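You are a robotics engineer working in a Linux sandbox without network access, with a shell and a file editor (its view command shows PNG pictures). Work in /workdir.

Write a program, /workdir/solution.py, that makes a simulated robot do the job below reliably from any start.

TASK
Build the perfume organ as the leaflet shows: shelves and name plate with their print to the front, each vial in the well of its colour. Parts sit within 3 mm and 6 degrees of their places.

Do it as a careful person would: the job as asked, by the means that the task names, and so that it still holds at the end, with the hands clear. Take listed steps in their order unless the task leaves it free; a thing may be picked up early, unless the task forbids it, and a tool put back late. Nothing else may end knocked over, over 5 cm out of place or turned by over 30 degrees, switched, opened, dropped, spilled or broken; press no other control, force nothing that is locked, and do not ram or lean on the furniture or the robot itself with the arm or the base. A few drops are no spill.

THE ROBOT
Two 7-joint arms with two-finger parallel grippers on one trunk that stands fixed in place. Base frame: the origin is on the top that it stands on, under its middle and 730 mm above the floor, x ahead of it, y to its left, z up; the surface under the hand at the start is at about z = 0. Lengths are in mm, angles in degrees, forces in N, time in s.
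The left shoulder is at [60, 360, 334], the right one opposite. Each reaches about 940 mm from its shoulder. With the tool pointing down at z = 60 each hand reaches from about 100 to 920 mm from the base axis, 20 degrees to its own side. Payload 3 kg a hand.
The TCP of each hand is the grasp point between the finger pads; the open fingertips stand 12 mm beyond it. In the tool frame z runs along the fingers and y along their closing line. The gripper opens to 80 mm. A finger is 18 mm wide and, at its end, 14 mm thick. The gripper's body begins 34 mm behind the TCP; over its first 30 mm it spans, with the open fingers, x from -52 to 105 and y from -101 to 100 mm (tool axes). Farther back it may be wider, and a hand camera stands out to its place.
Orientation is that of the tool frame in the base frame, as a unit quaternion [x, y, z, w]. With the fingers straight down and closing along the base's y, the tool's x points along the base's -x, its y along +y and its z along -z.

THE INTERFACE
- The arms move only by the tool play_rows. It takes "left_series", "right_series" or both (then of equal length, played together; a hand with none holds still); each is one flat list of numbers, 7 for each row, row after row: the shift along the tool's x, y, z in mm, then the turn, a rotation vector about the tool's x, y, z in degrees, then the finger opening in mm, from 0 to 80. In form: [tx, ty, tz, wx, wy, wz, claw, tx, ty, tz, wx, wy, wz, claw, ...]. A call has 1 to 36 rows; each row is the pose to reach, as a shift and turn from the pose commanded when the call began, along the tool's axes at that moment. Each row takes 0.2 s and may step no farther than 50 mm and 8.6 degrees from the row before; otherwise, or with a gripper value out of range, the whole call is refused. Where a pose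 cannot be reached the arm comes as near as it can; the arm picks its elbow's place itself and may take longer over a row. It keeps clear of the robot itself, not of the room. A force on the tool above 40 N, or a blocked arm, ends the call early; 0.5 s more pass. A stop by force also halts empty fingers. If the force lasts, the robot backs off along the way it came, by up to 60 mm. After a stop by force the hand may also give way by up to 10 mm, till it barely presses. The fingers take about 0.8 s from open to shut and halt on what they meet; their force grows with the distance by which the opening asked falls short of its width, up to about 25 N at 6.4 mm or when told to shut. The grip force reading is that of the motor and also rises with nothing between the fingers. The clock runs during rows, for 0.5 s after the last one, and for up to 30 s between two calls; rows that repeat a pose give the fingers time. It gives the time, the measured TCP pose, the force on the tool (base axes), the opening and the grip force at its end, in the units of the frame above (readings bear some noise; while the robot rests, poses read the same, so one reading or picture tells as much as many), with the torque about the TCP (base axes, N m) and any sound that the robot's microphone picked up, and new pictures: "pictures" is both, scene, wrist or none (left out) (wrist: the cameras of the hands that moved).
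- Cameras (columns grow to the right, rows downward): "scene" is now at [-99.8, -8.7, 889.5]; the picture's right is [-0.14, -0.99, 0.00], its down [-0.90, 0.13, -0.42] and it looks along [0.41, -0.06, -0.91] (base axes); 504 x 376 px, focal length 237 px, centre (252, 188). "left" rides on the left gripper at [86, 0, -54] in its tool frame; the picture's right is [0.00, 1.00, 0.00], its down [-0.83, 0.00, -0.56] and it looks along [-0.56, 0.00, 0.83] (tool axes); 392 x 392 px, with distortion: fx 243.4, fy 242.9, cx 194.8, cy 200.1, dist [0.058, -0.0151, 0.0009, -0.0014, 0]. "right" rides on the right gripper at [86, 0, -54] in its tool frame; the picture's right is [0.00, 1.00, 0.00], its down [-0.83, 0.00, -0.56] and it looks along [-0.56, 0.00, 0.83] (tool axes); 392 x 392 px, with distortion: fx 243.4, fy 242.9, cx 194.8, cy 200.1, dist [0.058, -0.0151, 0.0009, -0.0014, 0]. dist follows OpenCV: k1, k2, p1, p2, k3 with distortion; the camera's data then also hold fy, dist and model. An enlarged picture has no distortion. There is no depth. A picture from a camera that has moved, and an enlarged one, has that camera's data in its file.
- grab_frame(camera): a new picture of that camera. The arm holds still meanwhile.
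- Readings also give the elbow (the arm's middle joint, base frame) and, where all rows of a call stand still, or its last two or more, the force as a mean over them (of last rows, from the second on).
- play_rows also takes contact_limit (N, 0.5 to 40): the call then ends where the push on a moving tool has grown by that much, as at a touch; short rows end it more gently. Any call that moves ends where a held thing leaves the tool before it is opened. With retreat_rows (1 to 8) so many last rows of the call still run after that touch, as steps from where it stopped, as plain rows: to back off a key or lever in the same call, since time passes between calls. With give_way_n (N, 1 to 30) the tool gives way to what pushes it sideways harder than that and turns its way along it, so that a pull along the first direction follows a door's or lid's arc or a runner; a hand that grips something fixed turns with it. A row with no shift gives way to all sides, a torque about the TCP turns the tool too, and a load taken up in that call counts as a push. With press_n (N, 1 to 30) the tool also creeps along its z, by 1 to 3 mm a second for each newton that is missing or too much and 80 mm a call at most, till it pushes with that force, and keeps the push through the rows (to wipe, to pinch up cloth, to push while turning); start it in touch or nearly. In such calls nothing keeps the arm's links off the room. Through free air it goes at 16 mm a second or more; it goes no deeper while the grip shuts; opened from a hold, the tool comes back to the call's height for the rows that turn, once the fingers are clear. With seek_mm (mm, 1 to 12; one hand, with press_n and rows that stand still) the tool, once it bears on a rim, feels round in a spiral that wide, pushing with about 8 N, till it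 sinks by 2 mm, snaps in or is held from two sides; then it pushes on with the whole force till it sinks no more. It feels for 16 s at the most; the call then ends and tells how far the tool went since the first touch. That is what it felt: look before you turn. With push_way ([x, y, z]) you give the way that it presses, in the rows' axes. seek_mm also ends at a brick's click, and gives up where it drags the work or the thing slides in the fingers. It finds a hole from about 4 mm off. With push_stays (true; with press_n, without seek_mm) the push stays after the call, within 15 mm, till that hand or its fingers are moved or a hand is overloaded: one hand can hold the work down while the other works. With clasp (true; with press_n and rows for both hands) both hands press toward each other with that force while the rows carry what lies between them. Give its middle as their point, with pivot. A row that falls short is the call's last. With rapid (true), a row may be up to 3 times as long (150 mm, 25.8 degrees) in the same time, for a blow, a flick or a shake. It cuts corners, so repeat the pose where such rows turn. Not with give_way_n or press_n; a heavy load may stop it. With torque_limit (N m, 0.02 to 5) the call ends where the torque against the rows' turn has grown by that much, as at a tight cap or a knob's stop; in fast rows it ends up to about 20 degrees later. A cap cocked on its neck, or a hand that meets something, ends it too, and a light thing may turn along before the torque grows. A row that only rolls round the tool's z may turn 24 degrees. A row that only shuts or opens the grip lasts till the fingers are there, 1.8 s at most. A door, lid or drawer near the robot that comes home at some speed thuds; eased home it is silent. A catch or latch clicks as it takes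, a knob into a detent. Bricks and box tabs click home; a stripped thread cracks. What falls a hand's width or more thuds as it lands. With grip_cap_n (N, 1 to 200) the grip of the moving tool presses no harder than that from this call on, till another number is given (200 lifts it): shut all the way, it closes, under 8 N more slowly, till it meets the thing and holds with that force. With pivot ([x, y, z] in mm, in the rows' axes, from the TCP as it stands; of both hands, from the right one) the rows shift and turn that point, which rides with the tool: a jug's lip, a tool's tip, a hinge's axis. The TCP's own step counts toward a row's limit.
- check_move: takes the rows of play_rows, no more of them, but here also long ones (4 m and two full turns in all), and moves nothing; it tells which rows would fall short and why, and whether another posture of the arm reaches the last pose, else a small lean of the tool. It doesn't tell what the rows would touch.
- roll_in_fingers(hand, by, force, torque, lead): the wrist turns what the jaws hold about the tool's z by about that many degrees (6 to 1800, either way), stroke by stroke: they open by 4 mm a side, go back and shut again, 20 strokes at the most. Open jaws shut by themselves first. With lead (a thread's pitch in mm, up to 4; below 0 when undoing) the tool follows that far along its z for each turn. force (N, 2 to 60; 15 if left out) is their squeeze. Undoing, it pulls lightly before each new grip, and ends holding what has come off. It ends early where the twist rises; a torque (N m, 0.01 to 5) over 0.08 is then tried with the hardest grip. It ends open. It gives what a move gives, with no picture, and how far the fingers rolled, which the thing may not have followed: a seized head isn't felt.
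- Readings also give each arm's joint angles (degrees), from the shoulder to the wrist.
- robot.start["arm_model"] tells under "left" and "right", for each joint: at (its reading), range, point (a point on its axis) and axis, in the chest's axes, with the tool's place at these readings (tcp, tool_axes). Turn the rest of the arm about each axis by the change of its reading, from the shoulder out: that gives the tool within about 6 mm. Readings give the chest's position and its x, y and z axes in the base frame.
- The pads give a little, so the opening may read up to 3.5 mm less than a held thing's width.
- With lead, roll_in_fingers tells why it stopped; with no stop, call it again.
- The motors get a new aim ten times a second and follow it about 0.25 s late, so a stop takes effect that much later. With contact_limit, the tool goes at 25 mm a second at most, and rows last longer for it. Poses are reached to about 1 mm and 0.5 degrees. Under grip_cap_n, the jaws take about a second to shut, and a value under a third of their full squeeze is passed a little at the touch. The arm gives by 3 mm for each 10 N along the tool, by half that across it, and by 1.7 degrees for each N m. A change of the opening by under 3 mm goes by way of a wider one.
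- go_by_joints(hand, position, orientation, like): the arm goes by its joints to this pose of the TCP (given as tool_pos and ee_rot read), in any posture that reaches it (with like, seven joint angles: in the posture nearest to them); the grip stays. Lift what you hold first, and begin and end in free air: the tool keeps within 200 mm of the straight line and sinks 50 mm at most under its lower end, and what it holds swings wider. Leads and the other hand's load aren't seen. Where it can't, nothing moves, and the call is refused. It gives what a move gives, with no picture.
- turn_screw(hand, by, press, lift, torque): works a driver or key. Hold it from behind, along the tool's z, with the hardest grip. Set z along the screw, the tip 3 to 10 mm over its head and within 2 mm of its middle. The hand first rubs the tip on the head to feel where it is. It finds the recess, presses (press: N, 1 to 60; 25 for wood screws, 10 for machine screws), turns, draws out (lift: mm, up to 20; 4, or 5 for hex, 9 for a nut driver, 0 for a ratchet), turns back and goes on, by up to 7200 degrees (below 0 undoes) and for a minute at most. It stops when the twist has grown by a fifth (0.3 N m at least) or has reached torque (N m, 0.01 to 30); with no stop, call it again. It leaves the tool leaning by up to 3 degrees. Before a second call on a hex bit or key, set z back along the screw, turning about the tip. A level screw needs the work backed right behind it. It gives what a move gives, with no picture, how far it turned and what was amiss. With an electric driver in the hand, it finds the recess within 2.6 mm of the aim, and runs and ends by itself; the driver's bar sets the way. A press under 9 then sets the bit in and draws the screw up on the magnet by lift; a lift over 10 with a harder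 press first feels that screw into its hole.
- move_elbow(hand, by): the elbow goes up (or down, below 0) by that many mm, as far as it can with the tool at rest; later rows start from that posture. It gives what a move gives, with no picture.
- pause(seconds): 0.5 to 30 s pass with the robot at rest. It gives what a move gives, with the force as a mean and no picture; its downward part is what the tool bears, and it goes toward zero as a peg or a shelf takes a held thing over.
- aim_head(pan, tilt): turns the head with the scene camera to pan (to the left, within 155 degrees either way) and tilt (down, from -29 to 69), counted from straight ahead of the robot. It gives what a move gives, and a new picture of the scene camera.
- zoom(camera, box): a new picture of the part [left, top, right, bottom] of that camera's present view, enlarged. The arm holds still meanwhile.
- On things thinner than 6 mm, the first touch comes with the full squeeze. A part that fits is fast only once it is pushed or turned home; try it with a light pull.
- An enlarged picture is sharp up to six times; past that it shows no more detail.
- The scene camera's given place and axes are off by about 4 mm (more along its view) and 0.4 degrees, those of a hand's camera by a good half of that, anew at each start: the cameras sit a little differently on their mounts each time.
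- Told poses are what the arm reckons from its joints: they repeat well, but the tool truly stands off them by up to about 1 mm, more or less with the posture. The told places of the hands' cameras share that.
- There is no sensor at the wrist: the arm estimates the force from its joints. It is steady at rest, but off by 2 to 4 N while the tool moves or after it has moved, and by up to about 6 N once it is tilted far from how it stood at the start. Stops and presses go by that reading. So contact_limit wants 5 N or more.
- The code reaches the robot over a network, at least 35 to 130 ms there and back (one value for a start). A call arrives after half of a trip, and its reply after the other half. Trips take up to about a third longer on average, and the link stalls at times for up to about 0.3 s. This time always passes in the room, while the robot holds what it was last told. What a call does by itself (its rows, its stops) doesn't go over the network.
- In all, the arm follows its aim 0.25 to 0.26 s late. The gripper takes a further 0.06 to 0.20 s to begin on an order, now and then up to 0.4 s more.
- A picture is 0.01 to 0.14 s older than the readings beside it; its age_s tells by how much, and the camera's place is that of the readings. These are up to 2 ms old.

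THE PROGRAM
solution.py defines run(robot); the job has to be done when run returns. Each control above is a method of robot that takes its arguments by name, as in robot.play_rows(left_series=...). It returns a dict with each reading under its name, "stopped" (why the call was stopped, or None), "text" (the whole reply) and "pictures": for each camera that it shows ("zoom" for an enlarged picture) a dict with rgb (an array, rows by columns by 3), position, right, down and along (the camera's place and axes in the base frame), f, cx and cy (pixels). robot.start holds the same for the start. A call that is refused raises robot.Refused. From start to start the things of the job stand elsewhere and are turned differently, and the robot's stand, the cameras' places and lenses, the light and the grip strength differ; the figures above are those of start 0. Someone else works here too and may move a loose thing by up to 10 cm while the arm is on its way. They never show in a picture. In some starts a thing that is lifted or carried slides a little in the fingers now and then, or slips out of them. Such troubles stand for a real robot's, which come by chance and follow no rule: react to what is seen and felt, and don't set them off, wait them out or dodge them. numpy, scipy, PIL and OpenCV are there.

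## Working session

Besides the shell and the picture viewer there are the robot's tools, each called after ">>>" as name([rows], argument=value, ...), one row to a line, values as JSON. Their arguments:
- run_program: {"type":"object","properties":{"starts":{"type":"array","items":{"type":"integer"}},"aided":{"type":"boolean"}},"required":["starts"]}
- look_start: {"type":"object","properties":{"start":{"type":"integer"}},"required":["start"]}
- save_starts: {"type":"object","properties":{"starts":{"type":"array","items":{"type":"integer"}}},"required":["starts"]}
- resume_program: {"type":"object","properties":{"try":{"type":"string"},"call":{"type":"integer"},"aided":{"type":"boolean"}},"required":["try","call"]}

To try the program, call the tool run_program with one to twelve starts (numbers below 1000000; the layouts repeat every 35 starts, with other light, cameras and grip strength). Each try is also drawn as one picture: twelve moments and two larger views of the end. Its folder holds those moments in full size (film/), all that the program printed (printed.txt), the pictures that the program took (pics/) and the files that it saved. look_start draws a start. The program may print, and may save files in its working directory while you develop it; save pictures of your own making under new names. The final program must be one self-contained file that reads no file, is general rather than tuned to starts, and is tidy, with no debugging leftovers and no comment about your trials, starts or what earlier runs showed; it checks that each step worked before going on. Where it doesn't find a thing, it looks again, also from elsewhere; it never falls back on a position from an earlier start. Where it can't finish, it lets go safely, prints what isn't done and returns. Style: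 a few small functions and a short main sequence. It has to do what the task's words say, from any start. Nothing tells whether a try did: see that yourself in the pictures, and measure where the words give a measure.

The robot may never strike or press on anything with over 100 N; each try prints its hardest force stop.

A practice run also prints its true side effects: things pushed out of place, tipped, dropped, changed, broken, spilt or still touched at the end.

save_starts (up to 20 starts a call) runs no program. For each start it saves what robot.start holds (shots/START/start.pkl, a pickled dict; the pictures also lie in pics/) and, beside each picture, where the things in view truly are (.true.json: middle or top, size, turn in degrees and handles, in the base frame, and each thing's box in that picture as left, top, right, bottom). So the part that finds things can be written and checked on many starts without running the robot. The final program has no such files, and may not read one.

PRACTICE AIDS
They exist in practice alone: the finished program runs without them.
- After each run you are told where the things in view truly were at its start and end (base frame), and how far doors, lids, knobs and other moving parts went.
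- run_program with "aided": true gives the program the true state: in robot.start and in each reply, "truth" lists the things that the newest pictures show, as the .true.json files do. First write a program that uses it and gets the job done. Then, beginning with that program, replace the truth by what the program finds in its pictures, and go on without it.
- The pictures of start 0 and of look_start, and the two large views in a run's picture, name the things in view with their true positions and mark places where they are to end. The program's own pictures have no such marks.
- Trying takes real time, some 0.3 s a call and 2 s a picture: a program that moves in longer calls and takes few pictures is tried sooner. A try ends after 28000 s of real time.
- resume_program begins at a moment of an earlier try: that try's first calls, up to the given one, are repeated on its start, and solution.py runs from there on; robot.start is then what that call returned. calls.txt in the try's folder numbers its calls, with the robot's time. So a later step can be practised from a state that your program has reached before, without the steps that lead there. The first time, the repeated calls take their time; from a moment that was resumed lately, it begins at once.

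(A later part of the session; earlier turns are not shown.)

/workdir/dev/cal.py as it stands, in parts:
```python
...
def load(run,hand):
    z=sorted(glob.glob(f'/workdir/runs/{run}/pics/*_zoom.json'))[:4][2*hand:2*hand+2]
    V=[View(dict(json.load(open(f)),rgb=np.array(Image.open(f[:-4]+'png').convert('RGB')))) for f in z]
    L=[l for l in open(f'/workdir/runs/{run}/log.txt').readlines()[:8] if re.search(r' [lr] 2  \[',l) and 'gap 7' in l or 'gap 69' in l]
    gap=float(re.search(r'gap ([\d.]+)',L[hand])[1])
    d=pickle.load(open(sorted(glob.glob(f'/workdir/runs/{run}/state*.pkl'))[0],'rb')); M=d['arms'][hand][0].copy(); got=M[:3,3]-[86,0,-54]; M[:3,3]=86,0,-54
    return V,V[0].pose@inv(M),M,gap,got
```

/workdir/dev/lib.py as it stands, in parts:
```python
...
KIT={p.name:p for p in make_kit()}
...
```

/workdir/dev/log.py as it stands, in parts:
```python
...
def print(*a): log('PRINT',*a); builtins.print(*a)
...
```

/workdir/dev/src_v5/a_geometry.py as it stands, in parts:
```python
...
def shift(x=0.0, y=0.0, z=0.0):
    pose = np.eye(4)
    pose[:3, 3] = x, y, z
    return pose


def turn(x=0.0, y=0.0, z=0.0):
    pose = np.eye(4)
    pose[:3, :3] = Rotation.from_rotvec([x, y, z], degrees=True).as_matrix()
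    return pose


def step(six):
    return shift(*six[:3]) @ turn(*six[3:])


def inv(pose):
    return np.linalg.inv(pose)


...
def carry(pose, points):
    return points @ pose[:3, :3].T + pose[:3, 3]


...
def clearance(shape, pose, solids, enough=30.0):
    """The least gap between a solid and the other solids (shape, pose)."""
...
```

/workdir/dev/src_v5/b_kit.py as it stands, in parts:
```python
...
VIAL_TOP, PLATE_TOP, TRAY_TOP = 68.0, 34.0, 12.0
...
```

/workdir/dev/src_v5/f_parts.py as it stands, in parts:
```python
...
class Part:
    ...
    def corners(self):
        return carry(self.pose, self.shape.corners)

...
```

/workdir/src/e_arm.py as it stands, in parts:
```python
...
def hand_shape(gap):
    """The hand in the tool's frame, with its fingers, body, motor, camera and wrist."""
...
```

```bash
cd /workdir/dev; cat m_drop.py; cat ed.py; cat build.py; cat t49.py; grep -l "left the tool" ../runs/0[34]*/printed.txt | while read f; do echo $f $(grep -B0 -c "left the tool" $f) $(grep -B12 "PRINT stopped.*left the tool" $(dirname $f)/log.txt | grep -E " (pick|route) " | tail -1 | cut -c15-); done
```

```text
STARTS={622.7: 0, 507.9: 1, 613.9: 2, 601.5: 3, 561.9: 4, 588.1: 5, 639.1: 6, 557.9: 7, 587.2: 8, 548.5: 9, 510.3: 10, 520.9: 11, 654.8: 12, 512.6: 13, 546.9: 14, 654.4: 15, 521.0: 16, 673.5: 17, 493.2: 18, 530.7: 19}
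SAB=dict(n=0,seen=set())
_travel=Room.travel
def travel(self,arm,goal):
    if 'kind' not in SAB:
        s=STARTS.get(arm.robot.start['left_tool_pos'][0],0); SAB.update(kind=KINDS.get(s,'shelf'),rng=np.random.default_rng(s+SEED))
    if arm.load and SAB['kind'] in arm.load.part.name and arm.load.part.name not in SAB['seen'] and len(SAB['seen'])<3:
        way=self.way_to(arm,goal,arm.load,detours=DETOURS)
        if way and len(way)>6:
            SAB['seen'].add(arm.load.part.name); k=int(SAB['rng'].integers(3,min(22,len(way)))); name=arm.load.part.name
            arm.follow(way[:k]); log('NOTE DROP',name,brief(arm.load.part.pose))
            arm.play(way[k:k+2],arm.gap+5); arm.play([arm.aim]*2); arm.play([arm.aim]*2,0.0)
            raise Trouble('dropped '+name)
    return _travel(self,arm,goal)
Room.travel=travel
_install=Bench.install
class Enough(BaseException): pass
def install(self,part):
    if part.name=={'side':'cream shelf','shelf':'yellow vial','vial':'pink vial'}[SAB['kind']]: raise Enough
    return _install(self,part)
Bench.install=install
_run2=run
def run(robot):
    try: _run2(robot)
    except Enough: print('enough')
KINDS={}; SEED=0
_attempt=attempt
def attempt(robot,work):
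    SAB['n']+=1
    if SAB['n']>7: raise Enough
    return _attempt(robot,work)
def sub(f,a,b):
    f='/workdir/'+f; s=open(f).read(); assert s.count(a)==1,(f,a,s.count(a)); open(f,'w').write(s.replace(a,b))
def between_marks(f,a,b,new):
    f='/workdir/'+f; s=open(f).read(); i=s.index(a); j=s.index(b,i) if b else len(s); open(f,'w').write(s[:i]+new+s[j:])
A,B,C,D,E,F,G=('src/'+n+'.py' for n in('a_geometry','b_kit','c_fit','d_search','e_arm','f_parts','g_bench'))
import sys,glob
s=''.join(open(f).read() for f in sorted(glob.glob('/workdir/src/*.py')))
for f in sys.argv[1:]: s+='\n\n'+open('/workdir/dev/'+f).read()
open('/workdir/solution.py','w').write(s)
compile(s,'solution.py','exec'); print(len(s.split('\n')),'lines')
# offline hand-over
from syn import *
import fake
def pick(self,arm,part,grip):
    self.travel(arm,grip.upon(part.pose)@shift(z=-45)); follow(arm,[grip.upon(part.pose)]); arm.gap=grip.width
    giver=self.holder; arm.load=Load(part,grip)
    if giver:
        print('   meet',part.pose[:3,:3].round().astype(int).tolist(),'giver z',giver.aim[:3,2].round(1),'x',giver.aim[:3,0].round(1),'taker',part.grips.index(grip),arm.aim[:3,2].round(1),arm.aim[:3,0].round(1))
        self.join_in(giver); giver.load=None; follow(giver,straight(giver.aim,giver.aim@shift(z=-90)))
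        try: self.call_up(arm)
        except Trouble:
            print("joints",np.degrees(giver.joints).round()); w=Room.way_to; verbose(); self.way_to(giver,giver.rest); Room.way_to=w; raise
    follow(arm,[shift(z=30)@arm.aim]); part.pose=arm.aim@arm.load.hold
Bench.pick=pick
def sight_load(self,arm): arm.load.part.pose=arm.aim@arm.load.hold; return True
Bench.sight_load=sight_load
Bench.inspect=lambda s,arm,part,tool,g:part.pose
def put(self,arm): self.travel(arm,arm.load.part.above(HOVER)@arm.load.grip.pose); print('   put',arm.name)
Bench.put=put
def set_down(self,arm,spot): self.travel(arm,shift(z=HOVER)@spot@arm.load.grip.pose); arm.load.part.pose=spot; arm.load=None; print('   set down',brief(spot))
Bench.set_down=set_down
for seed in range(int(sys.argv[1]),int(sys.argv[2])):
  r=np.random.default_rng(seed)
  for name in ('left side','rose shelf','orange vial','name plate'):
    b,p=syn(seed,name,340)
    while 1:
        rest=p.rests[{'left side':r.integers(2,4),'rose shelf':4,'orange vial':2,'name plate':r.integers(1,3)}[name]]
        p.pose=shift(r.uniform(150,450),r.uniform(-300,300))@turn(z=r.uniform(0,360))@rest; p.pose[2,3]-=carry(p.pose,p.shape.corners)[:,2].min()
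        if any(sh.distance(carry(inv(po),p.pose[:3,3][None]*[1,1,0]+[0,0,1]))[0]<30 for sh,po in b.plan.trays[:2]): p.pose=shift(z=12)@p.pose
        if clearance(p.shape,p.pose,b.solids(p)+FIXTURES)>2: break
    t=time.time(); print(seed,name,p.pose[:3,3].round(),'options',len(b.rate(p,p.pose)))
    try: b.bring(p)
    except Trouble as e: print('   FAIL',e)
    print('   %.0fs'%(time.time()-t),flush=True)
../runs/036_start10/printed.txt 1 pick right cream shelf
../runs/036_start11/printed.txt 1 pick right teal shelf
../runs/036_start18/printed.txt 1 pick left cream shelf
../runs/040_start11/printed.txt 1 pick left cream shelf
../runs/040_start54/printed.txt 1 pick right teal shelf
../runs/041_start40/printed.txt 1 pick left orange vial
../runs/041_start54/printed.txt 1 pick left white vial
```

```bash
cd /workdir; for r in 041_start40 041_start42; do echo == $r; grep -n "install name plate" -A70 runs/$r/log.txt | grep -E "fit|PRINT|sits|survey|NOTE|install" | cut -c1-200 | head -32; done; for r in runs/04[01]*; do echo $r $(grep -A70 "install name plate" $r/log.txt | grep sits | cut -c15-); done
```

```text
== 041_start40
572:1285  969 #735 install name plate
577-1299  983 #746   fit 212 name plate 0.94 d [-1.3  -1.25  1.03  1.99  0.88  1.59] at [488.6 265.5   4.5 -89.7   0.9]
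580-1303  986 #752   fit 213 name plate 1.00 d [ 0.63  0.21 -0.18  0.06 -0.02  0.03] at [488.8 264.9   4.4 -89.6   1. ]
587-1323 1002 #761   fit 214 organ 0.88 d [-0.88  0.04  0.18 -0.17  0.11  0.2 ] at [305.7 -12.3  -0.2  96.5   0.2]
588-1325 1004 #763   fit 215 name plate 1.00 d [-0.33 -0.06 -0.16  0.03  0.03 -0.14] at [376.2  -3.   81.6  96.2  12.1]
589-1325 1004 #763   fit 216 name plate 1.00 d [-0.41 -0.05 -0.32  0.04  0.11 -0.14] at [376.1  -3.1  81.4  96.2  12.1]
590-1326 1004 #763   fit 217 name plate 1.00 d [-1.92 -0.1  -3.39  0.05  0.05 -0.16] at [375.7  -4.7  78.4  96.2  12.1]
592-1331 1008 #766   fit 218 organ 0.80 d [ 0.01 -0.04  0.17 -0.17  0.15 -0.05] at [305.7 -12.2  -0.   96.4   0.2]
593-1333 1009 #768   fit 219 name plate 1.00 d [-0.06  0.01 -0.28  0.02  0.   -0.06] at [377.2  -4.1  30.   96.2  12.1]
594-1333 1009 #768   fit 220 name plate 1.00 d [-0.2   0.01 -0.62  0.02  0.18 -0.08] at [377.1  -4.2  29.7  96.2  12.1]
595-1333 1009 #768   fit 221 name plate 1.00 d [-1.71 -0.05 -3.7   0.03  0.26 -0.09] at [376.7  -5.8  26.6  96.2  12.1]
613-1367 1040 #791   fit 222 name plate 0.95 d [-0.32  2.25  0.34  7.93  0.17  0.03] at [375.1  -4.8   7.3  96.5   7.9]
614-1367 1040 #791   fit 223 name plate 0.95 d [-0.31  0.45 -8.92 -3.68  0.2   0.01] at [374.8  -4.8   7.4  96.5   8.3]
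615-1369 1041 #793   fit 224 organ 0.85 d [-0.52 -0.78  0.28 -0.42  0.28  0.11] at [306.5 -12.7   0.3  96.5   0.5]
616-1369 1041 #793 PRINT the name plate does not sit right
617-1369 1041 #793 survey 4
620:1393 1052 #801 install name plate
622-1401 1052 #805 PRINT no hand can bring the name plate to its place
623-1401 1052 #805 survey 5
624:1418 1052 #809 install name plate
626-1427 1052 #813 PRINT no hand can bring the name plate to its place
627-1427 1052 #813 survey 6
628:1444 1052 #817 install name plate
630-1456 1052 #821 PRINT no hand can bring the name plate to its place
631-1456 1052 #821 survey 7
632:1474 1052 #825 install name plate
634-1483 1052 #829 PRINT no hand can bring the name plate to its place
635-1483 1052 #829 survey 8
636:1500 1052 #833 install name plate
638-1510 1052 #837 PRINT no hand can bring the name plate to its place
640-1510 1052 #837 PRINT not done: ['name plate']
== 041_start42
601:1255  979 #763 install name plate
606-1270  994 #774   fit 222 name plate 0.87 d [-5.93 -7.02 -0.54 -2.56  0.19  0.35] at [484.5 271.5   3.8 -91.6   4. ]
609-1274  997 #780   fit 223 name plate 0.93 d [ 0.07  0.3  -0.01  0.02  0.01  0.07] at [484.8 271.4   3.7 -91.5   4. ]
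616-1291 1014 #789   fit 224 organ 0.85 d [ 0.86 -0.72  0.2  -0.47 -0.22 -0.07] at [321.9  -6.3   0.5  82.4   0.5]
617-1294 1015 #791   fit 225 name plate 0.98 d [-0.59  0.43  0.13 -0.04  0.1  -0.03] at [391.  -16.9  82.8  82.5  11.8]
618-1294 1015 #791   fit 226 name plate 0.99 d [-0.6   0.4   0.36 -0.09  0.25 -0.04] at [391.  -16.9  83.   82.5  11.7]
619-1294 1015 #791   fit 227 name plate 0.99 d [-3.22  0.32 -3.3  -0.05  6.65 -0.24] at [390.  -19.4  79.4  83.6  13.5]
621-1300 1020 #794   fit 228 organ 0.82 d [ 0.06 -0.08 -0.59 -0.82 -0.17 -0.08] at [322.   -6.3  -0.   82.3   0.8]
622-1302 1021 #796   fit 229 name plate 0.97 d [-0.01 -0.09 -0.11  0.05  0.07 -0.16] at [392.6 -15.9  30.9  82.3  11.8]
623-1302 1021 #796   fit 230 name plate 1.00 d [ 4.74 -0.25 -6.49  0.09  0.16 -0.12] at [392.1 -11.   24.7  82.4  11.9]
624-1302 1021 #796   fit 231 name plate 0.99 d [ 4.81 -0.16 -3.1   0.09  5.38 -0.29] at [392.7 -11.   28.   83.3  13. ]
634-1323 1040 #811   fit 232 name plate 0.81 d [  7.19 -10.98   6.42  -0.26  -1.82  -0.57] at [405.2 -10.2  13.4  81.8   1.8]
635-1323 1040 #811   fit 233 name plate 0.95 d [ 2.7   0.68 -0.69  8.42 -1.81 -0.04] at [392.7 -13.1  15.4  81.8  20.5]
636-1326 1042 #813   fit 234 organ 0.83 d [ 0.03 -0.22  0.24 -0.59 -0.06  0.23] at [322.2  -6.3   0.2  82.5   0.6]
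637-1326 1042 #813 PRINT the name plate does not sit right
638-1326 1042 #813 survey 2
645-1432 1119 #844   NOTE hand plans 2
646-1432 1119 #844   NOTE pink vial [299.1 -59.7  66.2  82.5   0. ] False
647-1432 1119 #844   NOTE purple vial [306.4  -4.2  66.2  82.5   0. ] False
648-1432 1119 #844   NOTE black vial [342.7 -65.4  38.2  82.5   0. ] False
649-1432 1119 #844 install pink vial
654-1452 1150 #856   fit 235 pink vial 0.90 d [-1.23  1.04  0.89  0.23  0.06 -0.01] at [297.9 -60.8  67.1  82.5   0.2]
655-1452 1150 #856   fit 236 pink vial 0.89 d [-1.23  1.04 -9.09  0.23  0.06 -0.01] at [297.9 -60.8  67.1  82.5   0.2]
656-1452 1150 #856   sits [-1.23  1.04  0.89  0.23  0.06 -0.01]
657-1452 1150 #856 install purple vial
660-1460 1161 #865   fit 237 purple vial 0.93 d [-0.58  1.22  0.37 -0.01 -0.13 -0.01] at [305.1  -4.6  66.6  82.5   0.1]
661-1460 1161 #865   fit 238 purple vial 0.93 d [-0.58  1.19 -9.6  -0.05 -0.13 -0.01] at [305.1  -4.6  66.6  82.5   0.1]
662-1461 1161 #865   sits [-0.58  1.22  0.37 -0.01 -0.13 -0.01]
663-1461 1161 #865 install black vial
666-1470 1172 #874   fit 239 black vial 0.92 d [-0.92  1.28  0.46 -0.04  0.3  -0.  ] at [341.4 -66.2  38.7  82.5   0.3]
667-1471 1172 #874   fit 240 black vial 0.92 d [-0.92  1.28 -9.53 -0.04  0.3  -0.  ] at [341.4 -66.2  38.7  82.5   0.3]
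668-1471 1172 #874   sits [-0.92  1.28  0.46 -0.04  0.3  -0.  ]
runs/040_start11 sits [-0.39 2.62 0.15 3.91 0.1 -0.3 ] sits [-0.21 2.39 -0.11 3.82 -0.13 -0.36]
runs/040_start18 sits [ 0.05 2.79 -0.28 3.93 -0.26 -0.14] sits [ 1.37 0.72 0.82 0.23 -0.19 -0.01] sits [-0.01 2.93 -0.19 4.39 -0.11 -0.14]
runs/040_start36 sits [-0.05 0.23 0.24 -0.15 0.14 -0.13] sits [ 0.03 2.59 0.17 3.64 0.14 -0.12]
runs/040_start37
runs/040_start38 sits [-0.06 1.23 0.43 1.41 1.41 0.63]
runs/040_start44
runs/040_start47 sits [-0.92 2.14 0.46 3.66 0.42 -0.26] sits [-0.71 2.31 0.02 3.68 0.25 -0.3 ]
runs/040_start48 sits [ 0.11 1.79 -0.02 3.64 0.25 0.27] sits [-0.05 1.72 -0.2 3.6 0.15 0.28]
runs/040_start54 sits [-0.56 2.34 -0.73 3.38 0.18 -0.03] sits [-0.54 2.43 -0.43 3.54 0.27 0.04]
runs/040_start8 sits [-0.76 2.46 0.31 4.01 0.43 0.4 ] sits [-0.62 2.25 -0.27 3.86 0.3 0.38]
runs/041_start18 sits [-0.75 2.87 -0.51 3.94 -0.09 0.02] sits [ 1.41 0.53 -0.03 0.14 -0.11 -0.01] sits [-0.85 2.61 -0.47 4.08 0.11 -0. ]
runs/041_start36 sits [ 0.35 0.02 0.45 4.69 -0.17 -0.02]
runs/041_start37 sits [-0.01 1.86 -0.77 2.79 -0.04 -0.01] sits [-0.14 1.84 -0.44 3.14 0.04 -0.1 ]
runs/041_start39 sits [-0.34 1.5 0.24 3.55 0.03 -0.12] sits [-0.44 1.56 -0.05 3.63 0.1 -0.13]
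runs/041_start40
runs/041_start41 sits [ 0.09 -0.04 0.5 5.08 -0.05 0.06]
runs/041_start42 sits [-1.23 1.04 0.89 0.23 0.06 -0.01] sits [-0.58 1.22 0.37 -0.01 -0.13 -0.01] sits [-0.92 1.28 0.46 -0.04 0.3 -0. ] sits [-0.42 2.92 -0.34 3.17 0.26 0.08] sits [-0.96 -0.88 -0.37 -0.02 0.02 -0.01] sits [-0.21 -0.04 -0.21 0.19 -0.09 -0.01] sits [-0.07 -0.42 0.09 -0.08 0.12 -0. ] sits [-0.16 2.98 -0.08 3.35 0.12 0.06]
runs/041_start44 sits [ 0.38 0.09 -0.77 4.8 -0.1 -0.12]
runs/041_start51 sits [-0.26 1.4 0.59 3.65 0. 0.26] sits [-0.13 1.27 0.84 3.56 0.18 0.31]
runs/041_start54
```

```bash
cd /workdir; for r in 041_start36 041_start41 041_start44 041_start18; do grep -A70 "install name plate" runs/$r/log.txt | grep -E "fit .* name plate" | tail -3 | cut -c1-170; echo; done; ls runs/041_start36 | grep -v -E "^(fit|plan|state)"; cat dev/sheet.py; python3 dev/sheet.py 041_start40 222
```

```text
1086  781 #686   fit 218 name plate 1.00 d [ 0.27  0.04  0.83  0.19 -0.88 -0.04] at [301.2 -12.3  30.6 -91.6  12.6]
1106  799 #701   fit 219 name plate 0.95 d [ 0.35  0.02  0.45  4.69 -0.17 -0.02] at [302.  -13.1   7.7 -91.3   4.7]
1107  799 #701   fit 220 name plate 0.96 d [ 0.3   0.28 -8.58 -3.49 -0.1  -0.03] at [304.2 -13.1   7.9 -91.3   8.5]

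1170  855 #709   fit 219 name plate 1.00 d [ 1.07 -0.05  1.4   0.05 -1.16 -0.06] at [303.8   1.4  30.6 -82.4  12. ]
1195  874 #724   fit 220 name plate 0.94 d [ 0.09 -0.04  0.5   5.08 -0.05  0.06] at [303.6   2.3   7.2 -82.2   5.1]
1195  874 #724   fit 221 name plate 0.96 d [ 0.1  -0.03 -8.46 -3.57 -0.01  0.04] at [305.5   2.6   7.4 -82.2   8.4]

1101  822 #685   fit 218 name plate 1.00 d [ 0.23 -0.02 -0.66  0.04 -1.34 -0.2 ] at [308.7  -9.5  29.5 -90.5  12.1]
1128  841 #700   fit 219 name plate 0.98 d [ 0.38  0.09 -0.77  4.8  -0.1  -0.12] at [307.7 -10.    7.3 -90.2   4.8]
1128  841 #700   fit 220 name plate 0.95 d [ 0.37  0.08 -9.76 -3.43 -0.14 -0.13] at [309.9 -10.    7.5 -90.2   8.6]

1282  951 #754   fit 228 name plate 0.89 d [ -0.74   4.63 -10.2   -1.29  -0.15   0.05] at [390.9   1.8   6.8  83.8  10.7]
1325  992 #779   fit 231 name plate 0.97 d [-0.85  2.61 -0.47  4.08  0.11 -0.  ] at [395.1   1.3   6.3  83.8   4.1]
1325  992 #779   fit 232 name plate 0.91 d [ -0.82   4.26 -10.07  -1.35  -0.04   0.01] at [391.3   1.7   6.8  83.8  10.7]

calls.txt
film
film.png
log.txt
pics
printed.txt
solution.py
import sys,cv2,numpy as np
r=sys.argv[1]; ims=[cv2.imread(f'/workdir/runs/{r}/fit{int(k):03d}.jpg') for k in sys.argv[2:]]
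P=[]
for im in ims:
    w=588 if im.shape[0]==588 else 756
    P+=[im[:,i:i+w] for i in range(0,im.shape[1],w)]
P=[cv2.resize(p,None,fx=500/max(p.shape),fy=500/max(p.shape),interpolation=cv2.INTER_AREA) for p in P]
c=3 if len(P)>4 else 2
M=np.zeros((-(-len(P)//c)*500,c*500,3),np.uint8)
for k,p in enumerate(P): M[k//c*500:k//c*500+p.shape[0],k%c*500:k%c*500+p.shape[1]]=p
cv2.imwrite('/workdir/dev/m.png',M)
```

View /workdir/runs/041_start40/fit222.jpg

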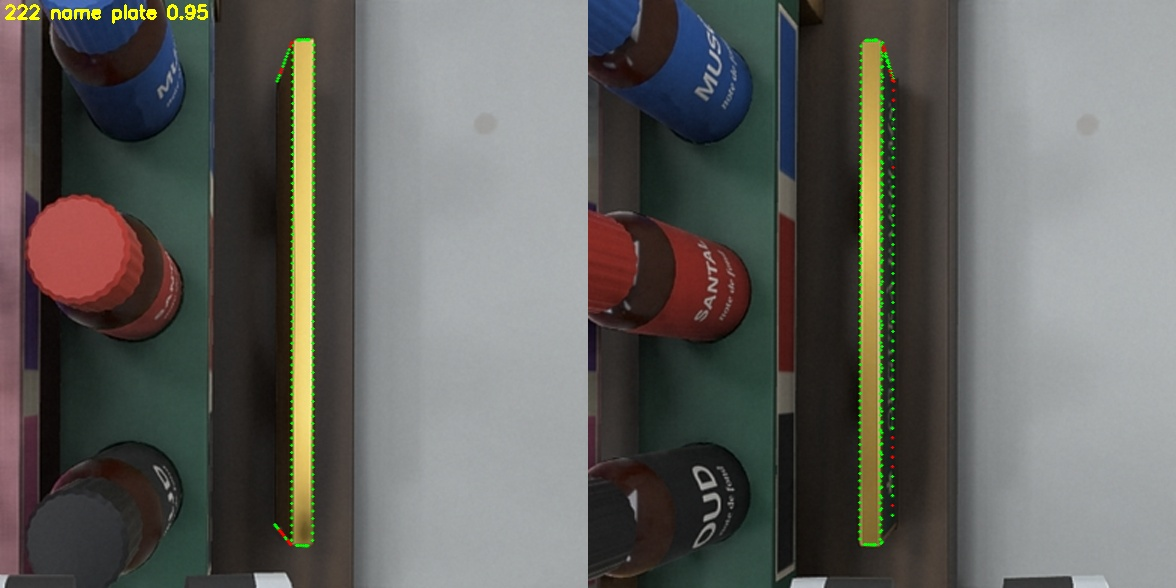

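```bash
cd /workdir; python3 - <<'E'
import json,glob
t=json.load(open(glob.glob('/workdir/shots/0/**/*scene*.true.json',recursive=True)[0])); t=t if isinstance(t,list) else t.get('things',t)
for x in t:
    if 'plate' in x['name'] or 'base' in x['name']: print(x)
E
tail -4 runs/041_start36/calls.txt | cut -c1-200; grep -n "put \|sits" runs/041_start36/log.txt | tail -3; tail -42 runs/041_start36/log.txt | cut -c1-210; cat dev/m_pl.py | head -30
```

```text
{'name': 'organ base', 'centre': [382.0, -19.0, 8.0], 'size': [230.0, 184.0, 16.0], 'yaw': -92.0, 'tilt': 0, 'foot_top_z': [0.0, 16.0], 'box': [209, 151, 268, 196]}
{'name': 'name plate', 'centre': [485.0, 280.0, 21.0], 'size': [140.0, 6.0, 34.0], 'yaw': -90.0, 'tilt': 0, 'foot_top_z': [4.0, 38.0], 'box': [147, 154, 183, 163]}
705 807.4 s zoom
706 807.4 s zoom
707 807.5 s zoom
708 807.5 s zoom
538:1045  747 #655   sits [ 0.06  0.47  0.79 -0.15 -0.13 -0.01]
552:1064  767 #675 put left
574:1107  799 #701   sits [ 0.35  0.02  0.45  4.69 -0.17 -0.02]
1045  747 #655 install name plate
1045  747 #655 route name plate
1047  747 #657   -> left [-66.   0.  36.  -0. -34.  -0.] 
1050  754 #659     l 23  [515.7, 355.8, 122.1] gap 16.2 F [-0.6, 0.4, -1.4]  err [ 2.2 -0.6 -0.7]  [-1, 12, -8, 139, 52, 49, 41]
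1053  756 #663     l 3  [442.7, 353.1, 123.9] gap 16.2 F [1.2, 0.7, -0.9]  err [-0.8 -1.1 -0.1]  
1055  757 #665   fit 209 name plate 0.91 d [-0.7   4.72  0.64  0.52  0.56  0.26] at [484.7 289.4   4.4 -87.9   0.9]
1056  757 #667 pick left name plate
1057  759 #669     l 3  [482.3, 382.4, 76.5] gap 16.2 F [0.0, 0.1, -2.0]  err [ 0.3  0.9 -0.1]  
1059  760 #671   fit 210 name plate 1.00 d [ 0.73  0.48 -0.14  0.63 -0.04 -0.11] at [485.2 288.7   4.3 -88.    0.8]
1060  762 #672     l 5  [482.3, 362.6, 50.8] gap 16.2 F [0.8, -0.1, -1.2]  err [-0.3 -0.5 -0.1]  
1061  764 #673     l 7 {'contact_limit': 7} [483.1, 355.2, 39.8] gap 16.2 F [0.3, 0.1, -0.8]  err [0.2 0.1 0.4]  
1062  765 #674     l 2  [483.1, 355.2, 39.8] gap 5.3 F [0.4, 0.0, -0.9]  err [0.1 0.  0.2]  
1064  767 #675     l 7  [482.7, 354.7, 69.3] gap 5.3 F [0.1, -0.2, -2.6]  err [-0.3 -0.5 -0.4]  
1064  767 #675 put left
1071  772 #677     l 23  [295.9, 53.6, 117.2] gap 5.3 F [0.3, 0.7, -2.4]  err [-0.4  0.1 -1. ]  [24, 1, 31, 155, 136, 15, 7]
1074  774 #679   fit 211 organ 0.94 d [-0.01 -0.22 -0.46 -0.8   0.07 -0.01] at [373.8 -14.2   0.1 -91.2   0.8]
1076  775 #681   fit 212 name plate 0.99 d [-0.44  0.45  0.36  0.23  0.07  0.  ] at [302.  -12.1  82.1 -91.4  12.4]
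1076  775 #681   fit 213 name plate 0.99 d [-0.3   0.44  0.78  0.24 -0.14 -0.  ] at [301.9 -12.2  82.5 -91.4  12.4]
1076  775 #681   fit 214 name plate 0.99 d [ 0.09  0.45  1.62  0.3  -1.29 -0.03] at [301.7 -12.6  83.3 -91.7  12.5]
1080  778 #682     l 11 {'contact_limit': 10} [295.1, 53.5, 64.8] gap 5.3 F [-0.3, 0.1, -0.8]  err [-0.8  0.3 -0.5]  
1083  780 #684   fit 215 organ 0.92 d [ 0.21  0.13  0.13 -0.65 -0.04 -0.08] at [374.  -14.4   0.2 -91.3   0.7]
1085  781 #686   fit 216 name plate 1.00 d [-0.06  0.03  0.11  0.16  0.   -0.02] at [301.3 -12.   29.9 -91.4  12.6]
1085  781 #686   fit 217 name plate 1.00 d [ 0.02  0.03  0.23  0.17 -0.12 -0.03] at [301.3 -12.1  30.  -91.4  12.6]
1086  781 #686   fit 218 name plate 1.00 d [ 0.27  0.04  0.83  0.19 -0.88 -0.04] at [301.2 -12.3  30.6 -91.6  12.6]
1088  783 #687     l 6 {'contact_limit': 10} [295.5, 53.1, 54.6] gap 5.3 F [-0.2, 0.3, -0.7]  err [-0.6  0.7  0.1]  
1091  786 #688     l 10 {'contact_limit': 5} [297.0, 52.3, 46.3] gap 5.3 F [2.7, 0.7, 0.3]  err [ 0.9 -0.1  0.3]  
1093  787 #689     l 4  [296.8, 54.8, 47.7] gap 5.3 F [2.2, -0.4, -1.6]  err [ 0.6 -0.9  0.2]  
1097  790 #690     l 10  [296.5, 53.4, 47.3] gap 5.3 F [3.3, -2.1, -2.4]  err [ 0.3 -0.4 -0. ]  [26, 17, 23, 150, 150, 20, -17]
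1098  791 #691     l 3 {'contact_limit': 5} [296.9, 53.5, 46.5] gap 5.3 F [2.8, -1.8, -0.6]  err [0.7 0.2 0.7]  
1099  792 #692     l 2  [295.8, 53.6, 45.3] gap 16.5 F [-0.3, 0.2, -2.2]  err [-0.8  0.2 -0.9]  
1101  794 #693     l 6  [290.9, 70.8, 69.9] gap 16.5 F [-0.2, -0.5, -1.4]  err [-0.7  0.3 -0.1]  
1102  795 #695     l 5  [330.8, 52.3, 138.6] gap 16.5 F [-1.0, -0.6, -2.2]  err [ 0.3 -0.  -0.7]  
1104  798 #699     l 3  [262.0, 53.6, 125.4] gap 16.5 F [1.7, -0.3, -1.5]  err [ 0.1 -0.   0.1]  
1106  799 #701   fit 219 name plate 0.95 d [ 0.35  0.02  0.45  4.69 -0.17 -0.02] at [302.  -13.1   7.7 -91.3   4.7]
1107  799 #701   fit 220 name plate 0.96 d [ 0.3   0.28 -8.58 -3.49 -0.1  -0.03] at [304.2 -13.1   7.9 -91.3   8.5]
1107  799 #701   sits [ 0.35  0.02  0.45  4.69 -0.17 -0.02]
1107  799 #701 survey 2
1112  806 #703     l 29  [217.9, 800.0, 418.5] gap 16.5 F [1.5, -1.3, -1.3]  err [-2.1  0.  -1.5]  [-34, -20, -32, 124, -11, 74, -1]
1113  807 #704     elbow l [-34. -20. -32. 124. -11.  74.  -1.] [-57. -17. -12. 124.  -3.  73.  -7.] [-0.3  -0.52  0.    0.   -0.    0.  ]
1125  807 #708   NOTE name plate [302.  -12.7   7.2 -91.3   0. ] True
1125  807 #708 clear_away
1125  807 #708 PRINT not done: []
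def run(robot):
    robot=Spy(robot)
    for n in ('left','right'):
        if n not in robot.start['pictures']: robot.start['pictures'][n]=robot.grab_frame(camera=n)['pictures'][n]
    bench=Bench(robot); restore(bench,POSES,[p.name for p in bench.parts[:-1]])
    for arm in bench.arms: arm.calibrate()
    part=bench.parts[-1]
    try:
        bench.install(part); bench.park()
        log('REL',between(bench.base.pose@part.place,part.pose))
    except Trouble as e:
        log('TROUBLE',e); print(e)
```

```bash
cd /workdir; cp solution.py dev/solution_v6.py; cp -r src dev/src_v6; cat > solution.py <<'E'
def run(robot):
    r=robot.grab_frame(camera='scene')
    for t in r.get('truth',[]):
        if 'plate' in t['name'] or 'base' in t['name']: print(t)
E
```

```text
(no output)
```

>>> resume_program(try="041_start36", call=701, aided=true)

```text
start 36: the program ran to its end; ended at 799 s after 1 calls; force stops 0; side effects: none; picture: runs/042_start36/film.png
truly, at the start (base frame, mm): organ base middle [375.0, -14.0, 8.0], turned -91.0 degrees; stepped side middle [364.0, -360.0, 52.0], turned -88.0 degrees; stepped side middle [366.0, -406.0, 52.0], turned -88.0 degrees; green organ shelf middle [346.0, 284.0, 20.0], turned -88.0 degrees; black essence vial middle [432.0, -254.0, 43.0], turned -88.0 degrees; red essence vial middle [286.0, -205.0, 43.0], turned -88.0 degrees; blue essence vial middle [362.0, -312.0, 43.0], turned -88.0 degrees; pink organ shelf middle [415.0, 287.0, 20.0], turned -88.0 degrees; pink essence vial middle [430.0, -199.0, 43.0], turned -88.0 degrees; purple essence vial middle [290.0, -315.0, 43.0], turned -88.0 degrees; white essence vial middle [360.0, -257.0, 43.0], turned -88.0 degrees; cream organ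 shelf middle [246.0, 306.0, 20.0], turned 92.0 degrees; yellow essence vial middle [358.0, -202.0, 43.0], turned -88.0 degrees; orange essence vial middle [434.0, -309.0, 43.0], turned -88.0 degrees; green essence vial middle [288.0, -260.0, 43.0], turned -88.0 degrees; name plate middle [485.0, 290.0, 21.0], turned -88.0 degrees
truly, at the end (base frame, mm): organ base middle [375.0, -14.0, 8.0], turned -91.0 degrees; stepped side middle [389.0, -110.0, 54.0], turned -91.0 degrees; stepped side middle [393.0, 81.0, 54.0], turned -91.0 degrees; green organ shelf middle [347.0, -13.0, 40.0], turned -91.0 degrees; black essence vial middle [349.0, 42.0, 72.0], turned -92.0 degrees; red essence vial middle [348.0, -14.0, 72.0], turned -92.0 degrees; blue essence vial middle [346.0, -70.0, 72.0], turned -91.0 degrees; pink organ shelf middle [390.0, -14.0, 68.0], turned -91.0 degrees; pink essence vial middle [391.0, 41.0, 100.0], turned -91.0 degrees; purple essence vial middle [391.0, -14.0, 100.0], turned -91.0 degrees; white essence vial middle [390.0, -70.0, 100.0], turned -91.0 degrees; cream organ shelf middle [435.0, -15.0, 96.0], turned -92.0 degrees; yellow essence vial middle [437.0, 41.0, 128.0], turned -92.0 degrees; orange essence vial middle [435.0, -16.0, 128.0], turned -92.0 degrees; green essence vial middle [433.0, -71.0, 128.0], turned -92.0 degrees; name plate middle [301.0, -13.0, 24.0], turned -91.0 degrees
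{'name': 'organ base', 'centre': [375.0, -14.0, 8.0], 'size': [230.0, 184.0, 16.0], 'yaw': -91.0, 'tilt': 0, 'foot_top_z': [0.0, 16.0]}
{'name': 'name plate', 'centre': [301.0, -13.0, 24.0], 'size': [140.0, 6.0, 34.0], 'yaw': -91.0, 'tilt': 6, 'foot_top_z': [7.0, 41.0]}
```

```bash
cd /workdir; cp dev/solution_v6.py solution.py; python3 dev/sheet.py 041_start42 229 230 233; sed -n 612,636p runs/041_start42/log.txt | cut -c1-200
```

```text
1278 1002 #783     l 2  [489.8, 337.4, 39.8] gap 5.0 F [0.4, -0.1, -1.2]  err [0.6 0.1 0.2]  
1280 1004 #784     l 7  [488.9, 337.2, 69.4] gap 5.0 F [-1.1, 0.6, -2.4]  err [-0.6 -0.2 -0.3]  
1280 1004 #784 put left
1289 1013 #787     l 7  [389.4, -82.8, 118.3] gap 5.0 F [1.6, 0.4, -1.9]  err [-1.   0.1  0.3]  [8, 65, 68, 93, -58, 104, -11]
1291 1014 #789   fit 224 organ 0.85 d [ 0.86 -0.72  0.2  -0.47 -0.22 -0.07] at [321.9  -6.3   0.5  82.4   0.5]
1294 1015 #791   fit 225 name plate 0.98 d [-0.59  0.43  0.13 -0.04  0.1  -0.03] at [391.  -16.9  82.8  82.5  11.8]
1294 1015 #791   fit 226 name plate 0.99 d [-0.6   0.4   0.36 -0.09  0.25 -0.04] at [391.  -16.9  83.   82.5  11.7]
1294 1015 #791   fit 227 name plate 0.99 d [-3.22  0.32 -3.3  -0.05  6.65 -0.24] at [390.  -19.4  79.4  83.6  13.5]
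1298 1019 #792     l 11 {'contact_limit': 10} [391.2, -81.9, 66.5] gap 5.0 F [0.8, 0.4, -1.8]  err [-0.5 -0.2  0.6]  
1300 1020 #794   fit 228 organ 0.82 d [ 0.06 -0.08 -0.59 -0.82 -0.17 -0.08] at [322.   -6.3  -0.   82.3   0.8]
1302 1021 #796   fit 229 name plate 0.97 d [-0.01 -0.09 -0.11  0.05  0.07 -0.16] at [392.6 -15.9  30.9  82.3  11.8]
1302 1021 #796   fit 230 name plate 1.00 d [ 4.74 -0.25 -6.49  0.09  0.16 -0.12] at [392.1 -11.   24.7  82.4  11.9]
1302 1021 #796   fit 231 name plate 0.99 d [ 4.81 -0.16 -3.1   0.09  5.38 -0.29] at [392.7 -11.   28.   83.3  13. ]
1304 1024 #797     l 6 {'contact_limit': 10} [392.2, -85.7, 60.7] gap 5.0 F [0.0, 1.5, -1.9]  err [0.  0.8 0.3]  
1307 1026 #798     l 10 {'contact_limit': 5} [392.2, -86.3, 51.9] gap 5.0 F [0.5, 1.2, -1.5]  err [ 0.   0.2 -0. ]  
1309 1028 #799     l 4  [391.8, -89.8, 53.1] gap 5.0 F [0.9, 1.1, -0.8]  err [ 0.1 -0.1 -0.3]  
1312 1030 #800     l 10  [391.6, -87.8, 53.5] gap 5.0 F [-0.3, -0.7, -1.0]  err [-0.4 -0.3  0. ]  [12, 70, 63, 90, -61, 100, -11]
1313 1032 #801     l 3 {'contact_limit': 5} [391.6, -86.8, 52.3] gap 5.0 F [1.1, -0.8, -0.8]  err [-0.5  0.2  0.3]  
1315 1033 #802     l 2  [391.7, -86.8, 51.2] gap 16.0 F [0.7, 0.9, -0.9]  err [-0.1  0.1 -0.9]  
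1317 1035 #803     l 6  [395.0, -104.5, 75.8] gap 16.0 F [0.0, 1.2, -2.2]  err [ 0.3 -0.2 -0.1]  
1318 1036 #805     l 4  [358.4, -81.8, 146.1] gap 16.0 F [1.6, 0.6, -2.4]  err [0.2 0.4 0.3]  
1321 1039 #809     l 3  [425.7, -91.1, 131.0] gap 16.0 F [0.3, 1.9, -1.5]  err [-0.4  0.2 -0.2]  
1323 1040 #811   fit 232 name plate 0.81 d [  7.19 -10.98   6.42  -0.26  -1.82  -0.57] at [405.2 -10.2  13.4  81.8   1.8]
1323 1040 #811   fit 233 name plate 0.95 d [ 2.7   0.68 -0.69  8.42 -1.81 -0.04] at [392.7 -13.1  15.4  81.8  20.5]
1326 1042 #813   fit 234 organ 0.83 d [ 0.03 -0.22  0.24 -0.59 -0.06  0.23] at [322.2  -6.3   0.2  82.5   0.6]
```

View /workdir/dev/m.png

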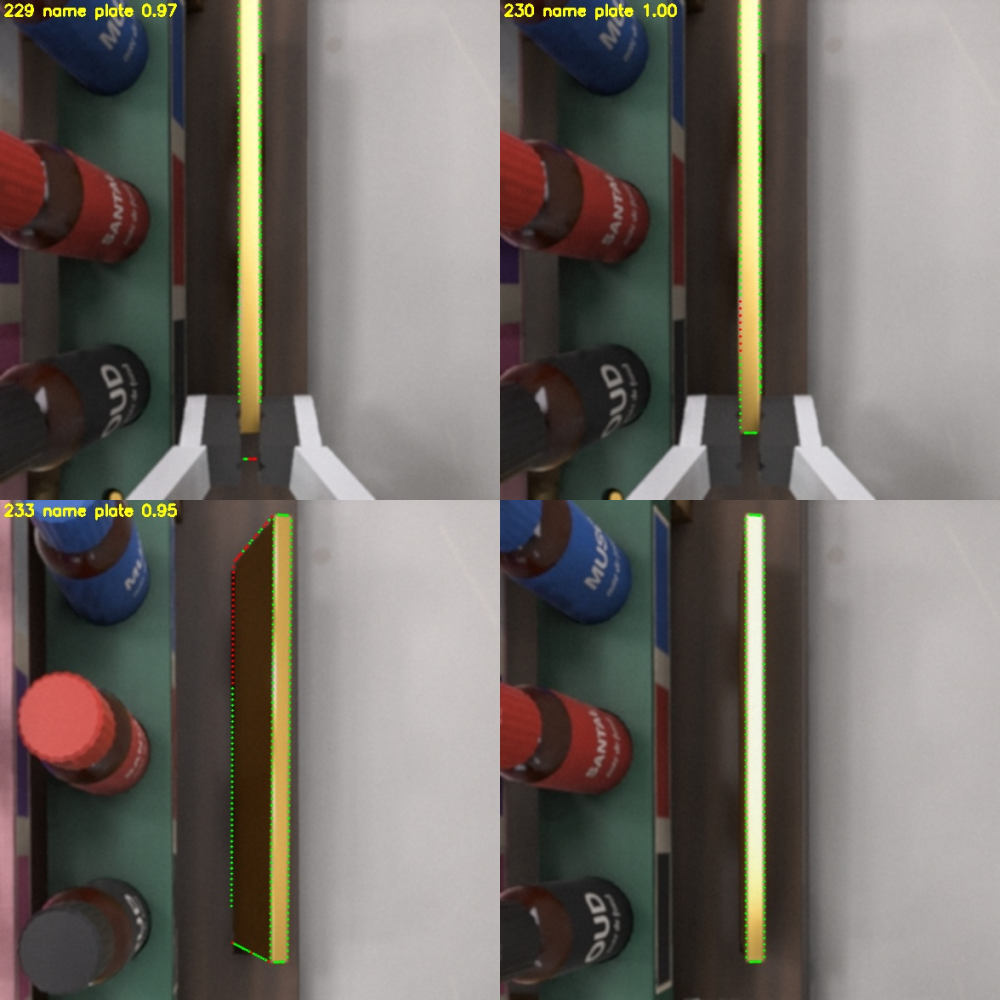

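```bash
cd /workdir/dev; cat > t61.py <<'E'
from lib import *
P=KIT['name plate']; others=[(p.shape,p.place) for p in KIT.values() if p is not P]
g=P.grips[0]
goal=P.place@step(P.entry)
print('release',[round(clearance(hand_shape(o),goal@g.pose,others),1) for o in (6,9,16)])
for tip in (12,9,6,3,0):
  for dz in (0,2):
    for dx in (0,4):
      # plate's top edge on the finger's middle plane, hand tipped about it
      top=shift(0,0,PLATE_TOP-3)
      tool=P.place@shift(dx,0,5+dz)@top@turn(x=tip)@inv(top)@g.pose
      tipz=carry(inv(P.place)@tool,hand_shape(9).corners[:8])
      print(tip,dz,dx,[round(clearance(hand_shape(o),tool,others),1) for o in (7,9,12,16)],'lowest',tipz[np.argmin(tipz[:,2])].round(1))
E
python3 t61.py
```

```text
release [np.float64(2.7), np.float64(2.7), np.float64(2.7)]
12 0 0 [np.float64(2.1), np.float64(2.1), np.float64(1.3), np.float64(-0.6)] lowest [66.8  6.5 27.2]
12 0 4 [np.float64(3.8), np.float64(2.8), np.float64(1.3), np.float64(-0.6)] lowest [70.8  6.5 27.2]
12 2 0 [np.float64(1.9), np.float64(1.9), np.float64(1.3), np.float64(-0.6)] lowest [66.8  6.5 29.2]
12 2 4 [np.float64(3.8), np.float64(2.8), np.float64(1.3), np.float64(-0.6)] lowest [70.8  6.5 29.2]
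9 0 0 [np.float64(0.6), np.float64(0.6), np.float64(0.6), np.float64(-0.4)] lowest [66.8  6.  26.8]
9 0 4 [np.float64(0.6), np.float64(0.6), np.float64(0.6), np.float64(-0.4)] lowest [70.8  6.  26.8]
9 2 0 [np.float64(0.7), np.float64(0.7), np.float64(0.7), np.float64(-0.4)] lowest [66.8  6.  28.8]
9 2 4 [np.float64(2.6), np.float64(2.6), np.float64(1.5), np.float64(-0.4)] lowest [70.8  6.  28.8]
6 0 0 [np.float64(-2.6), np.float64(-2.6), np.float64(-2.6), np.float64(-2.6)] lowest [66.8  5.5 26.5]
6 0 4 [np.float64(-2.6), np.float64(-2.6), np.float64(-2.6), np.float64(-2.6)] lowest [70.8  5.5 26.5]
6 2 0 [np.float64(-1.0), np.float64(-1.0), np.float64(-1.0), np.float64(-1.0)] lowest [66.8  5.5 28.5]
6 2 4 [np.float64(-1.0), np.float64(-1.0), np.float64(-1.0), np.float64(-1.0)] lowest [70.8  5.5 28.5]
3 0 0 [np.float64(-6.4), np.float64(-6.4), np.float64(-6.4), np.float64(-6.4)] lowest [66.8  5.  26.3]
3 0 4 [np.float64(-4.8), np.float64(-4.8), np.float64(-4.8), np.float64(-4.8)] lowest [70.8  5.  26.3]
3 2 0 [np.float64(-4.4), np.float64(-4.4), np.float64(-4.4), np.float64(-4.4)] lowest [66.8  5.  28.3]
3 2 4 [np.float64(-3.4), np.float64(-3.4), np.float64(-3.4), np.float64(-3.4)] lowest [70.8  5.  28.3]
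0 0 0 [np.float64(-7.5), np.float64(-7.5), np.float64(-7.5), np.float64(-7.5)] lowest [66.8  4.5 26. ]
0 0 4 [np.float64(-6.9), np.float64(-6.9), np.float64(-6.9), np.float64(-6.9)] lowest [70.8  4.5 26. ]
0 2 0 [np.float64(-7.1), np.float64(-7.1), np.float64(-7.1), np.float64(-7.1)] lowest [66.8  4.5 28. ]
0 2 4 [np.float64(-6.0), np.float64(-6.0), np.float64(-6.0), np.float64(-6.0)] lowest [70.8  4.5 28. ]
```

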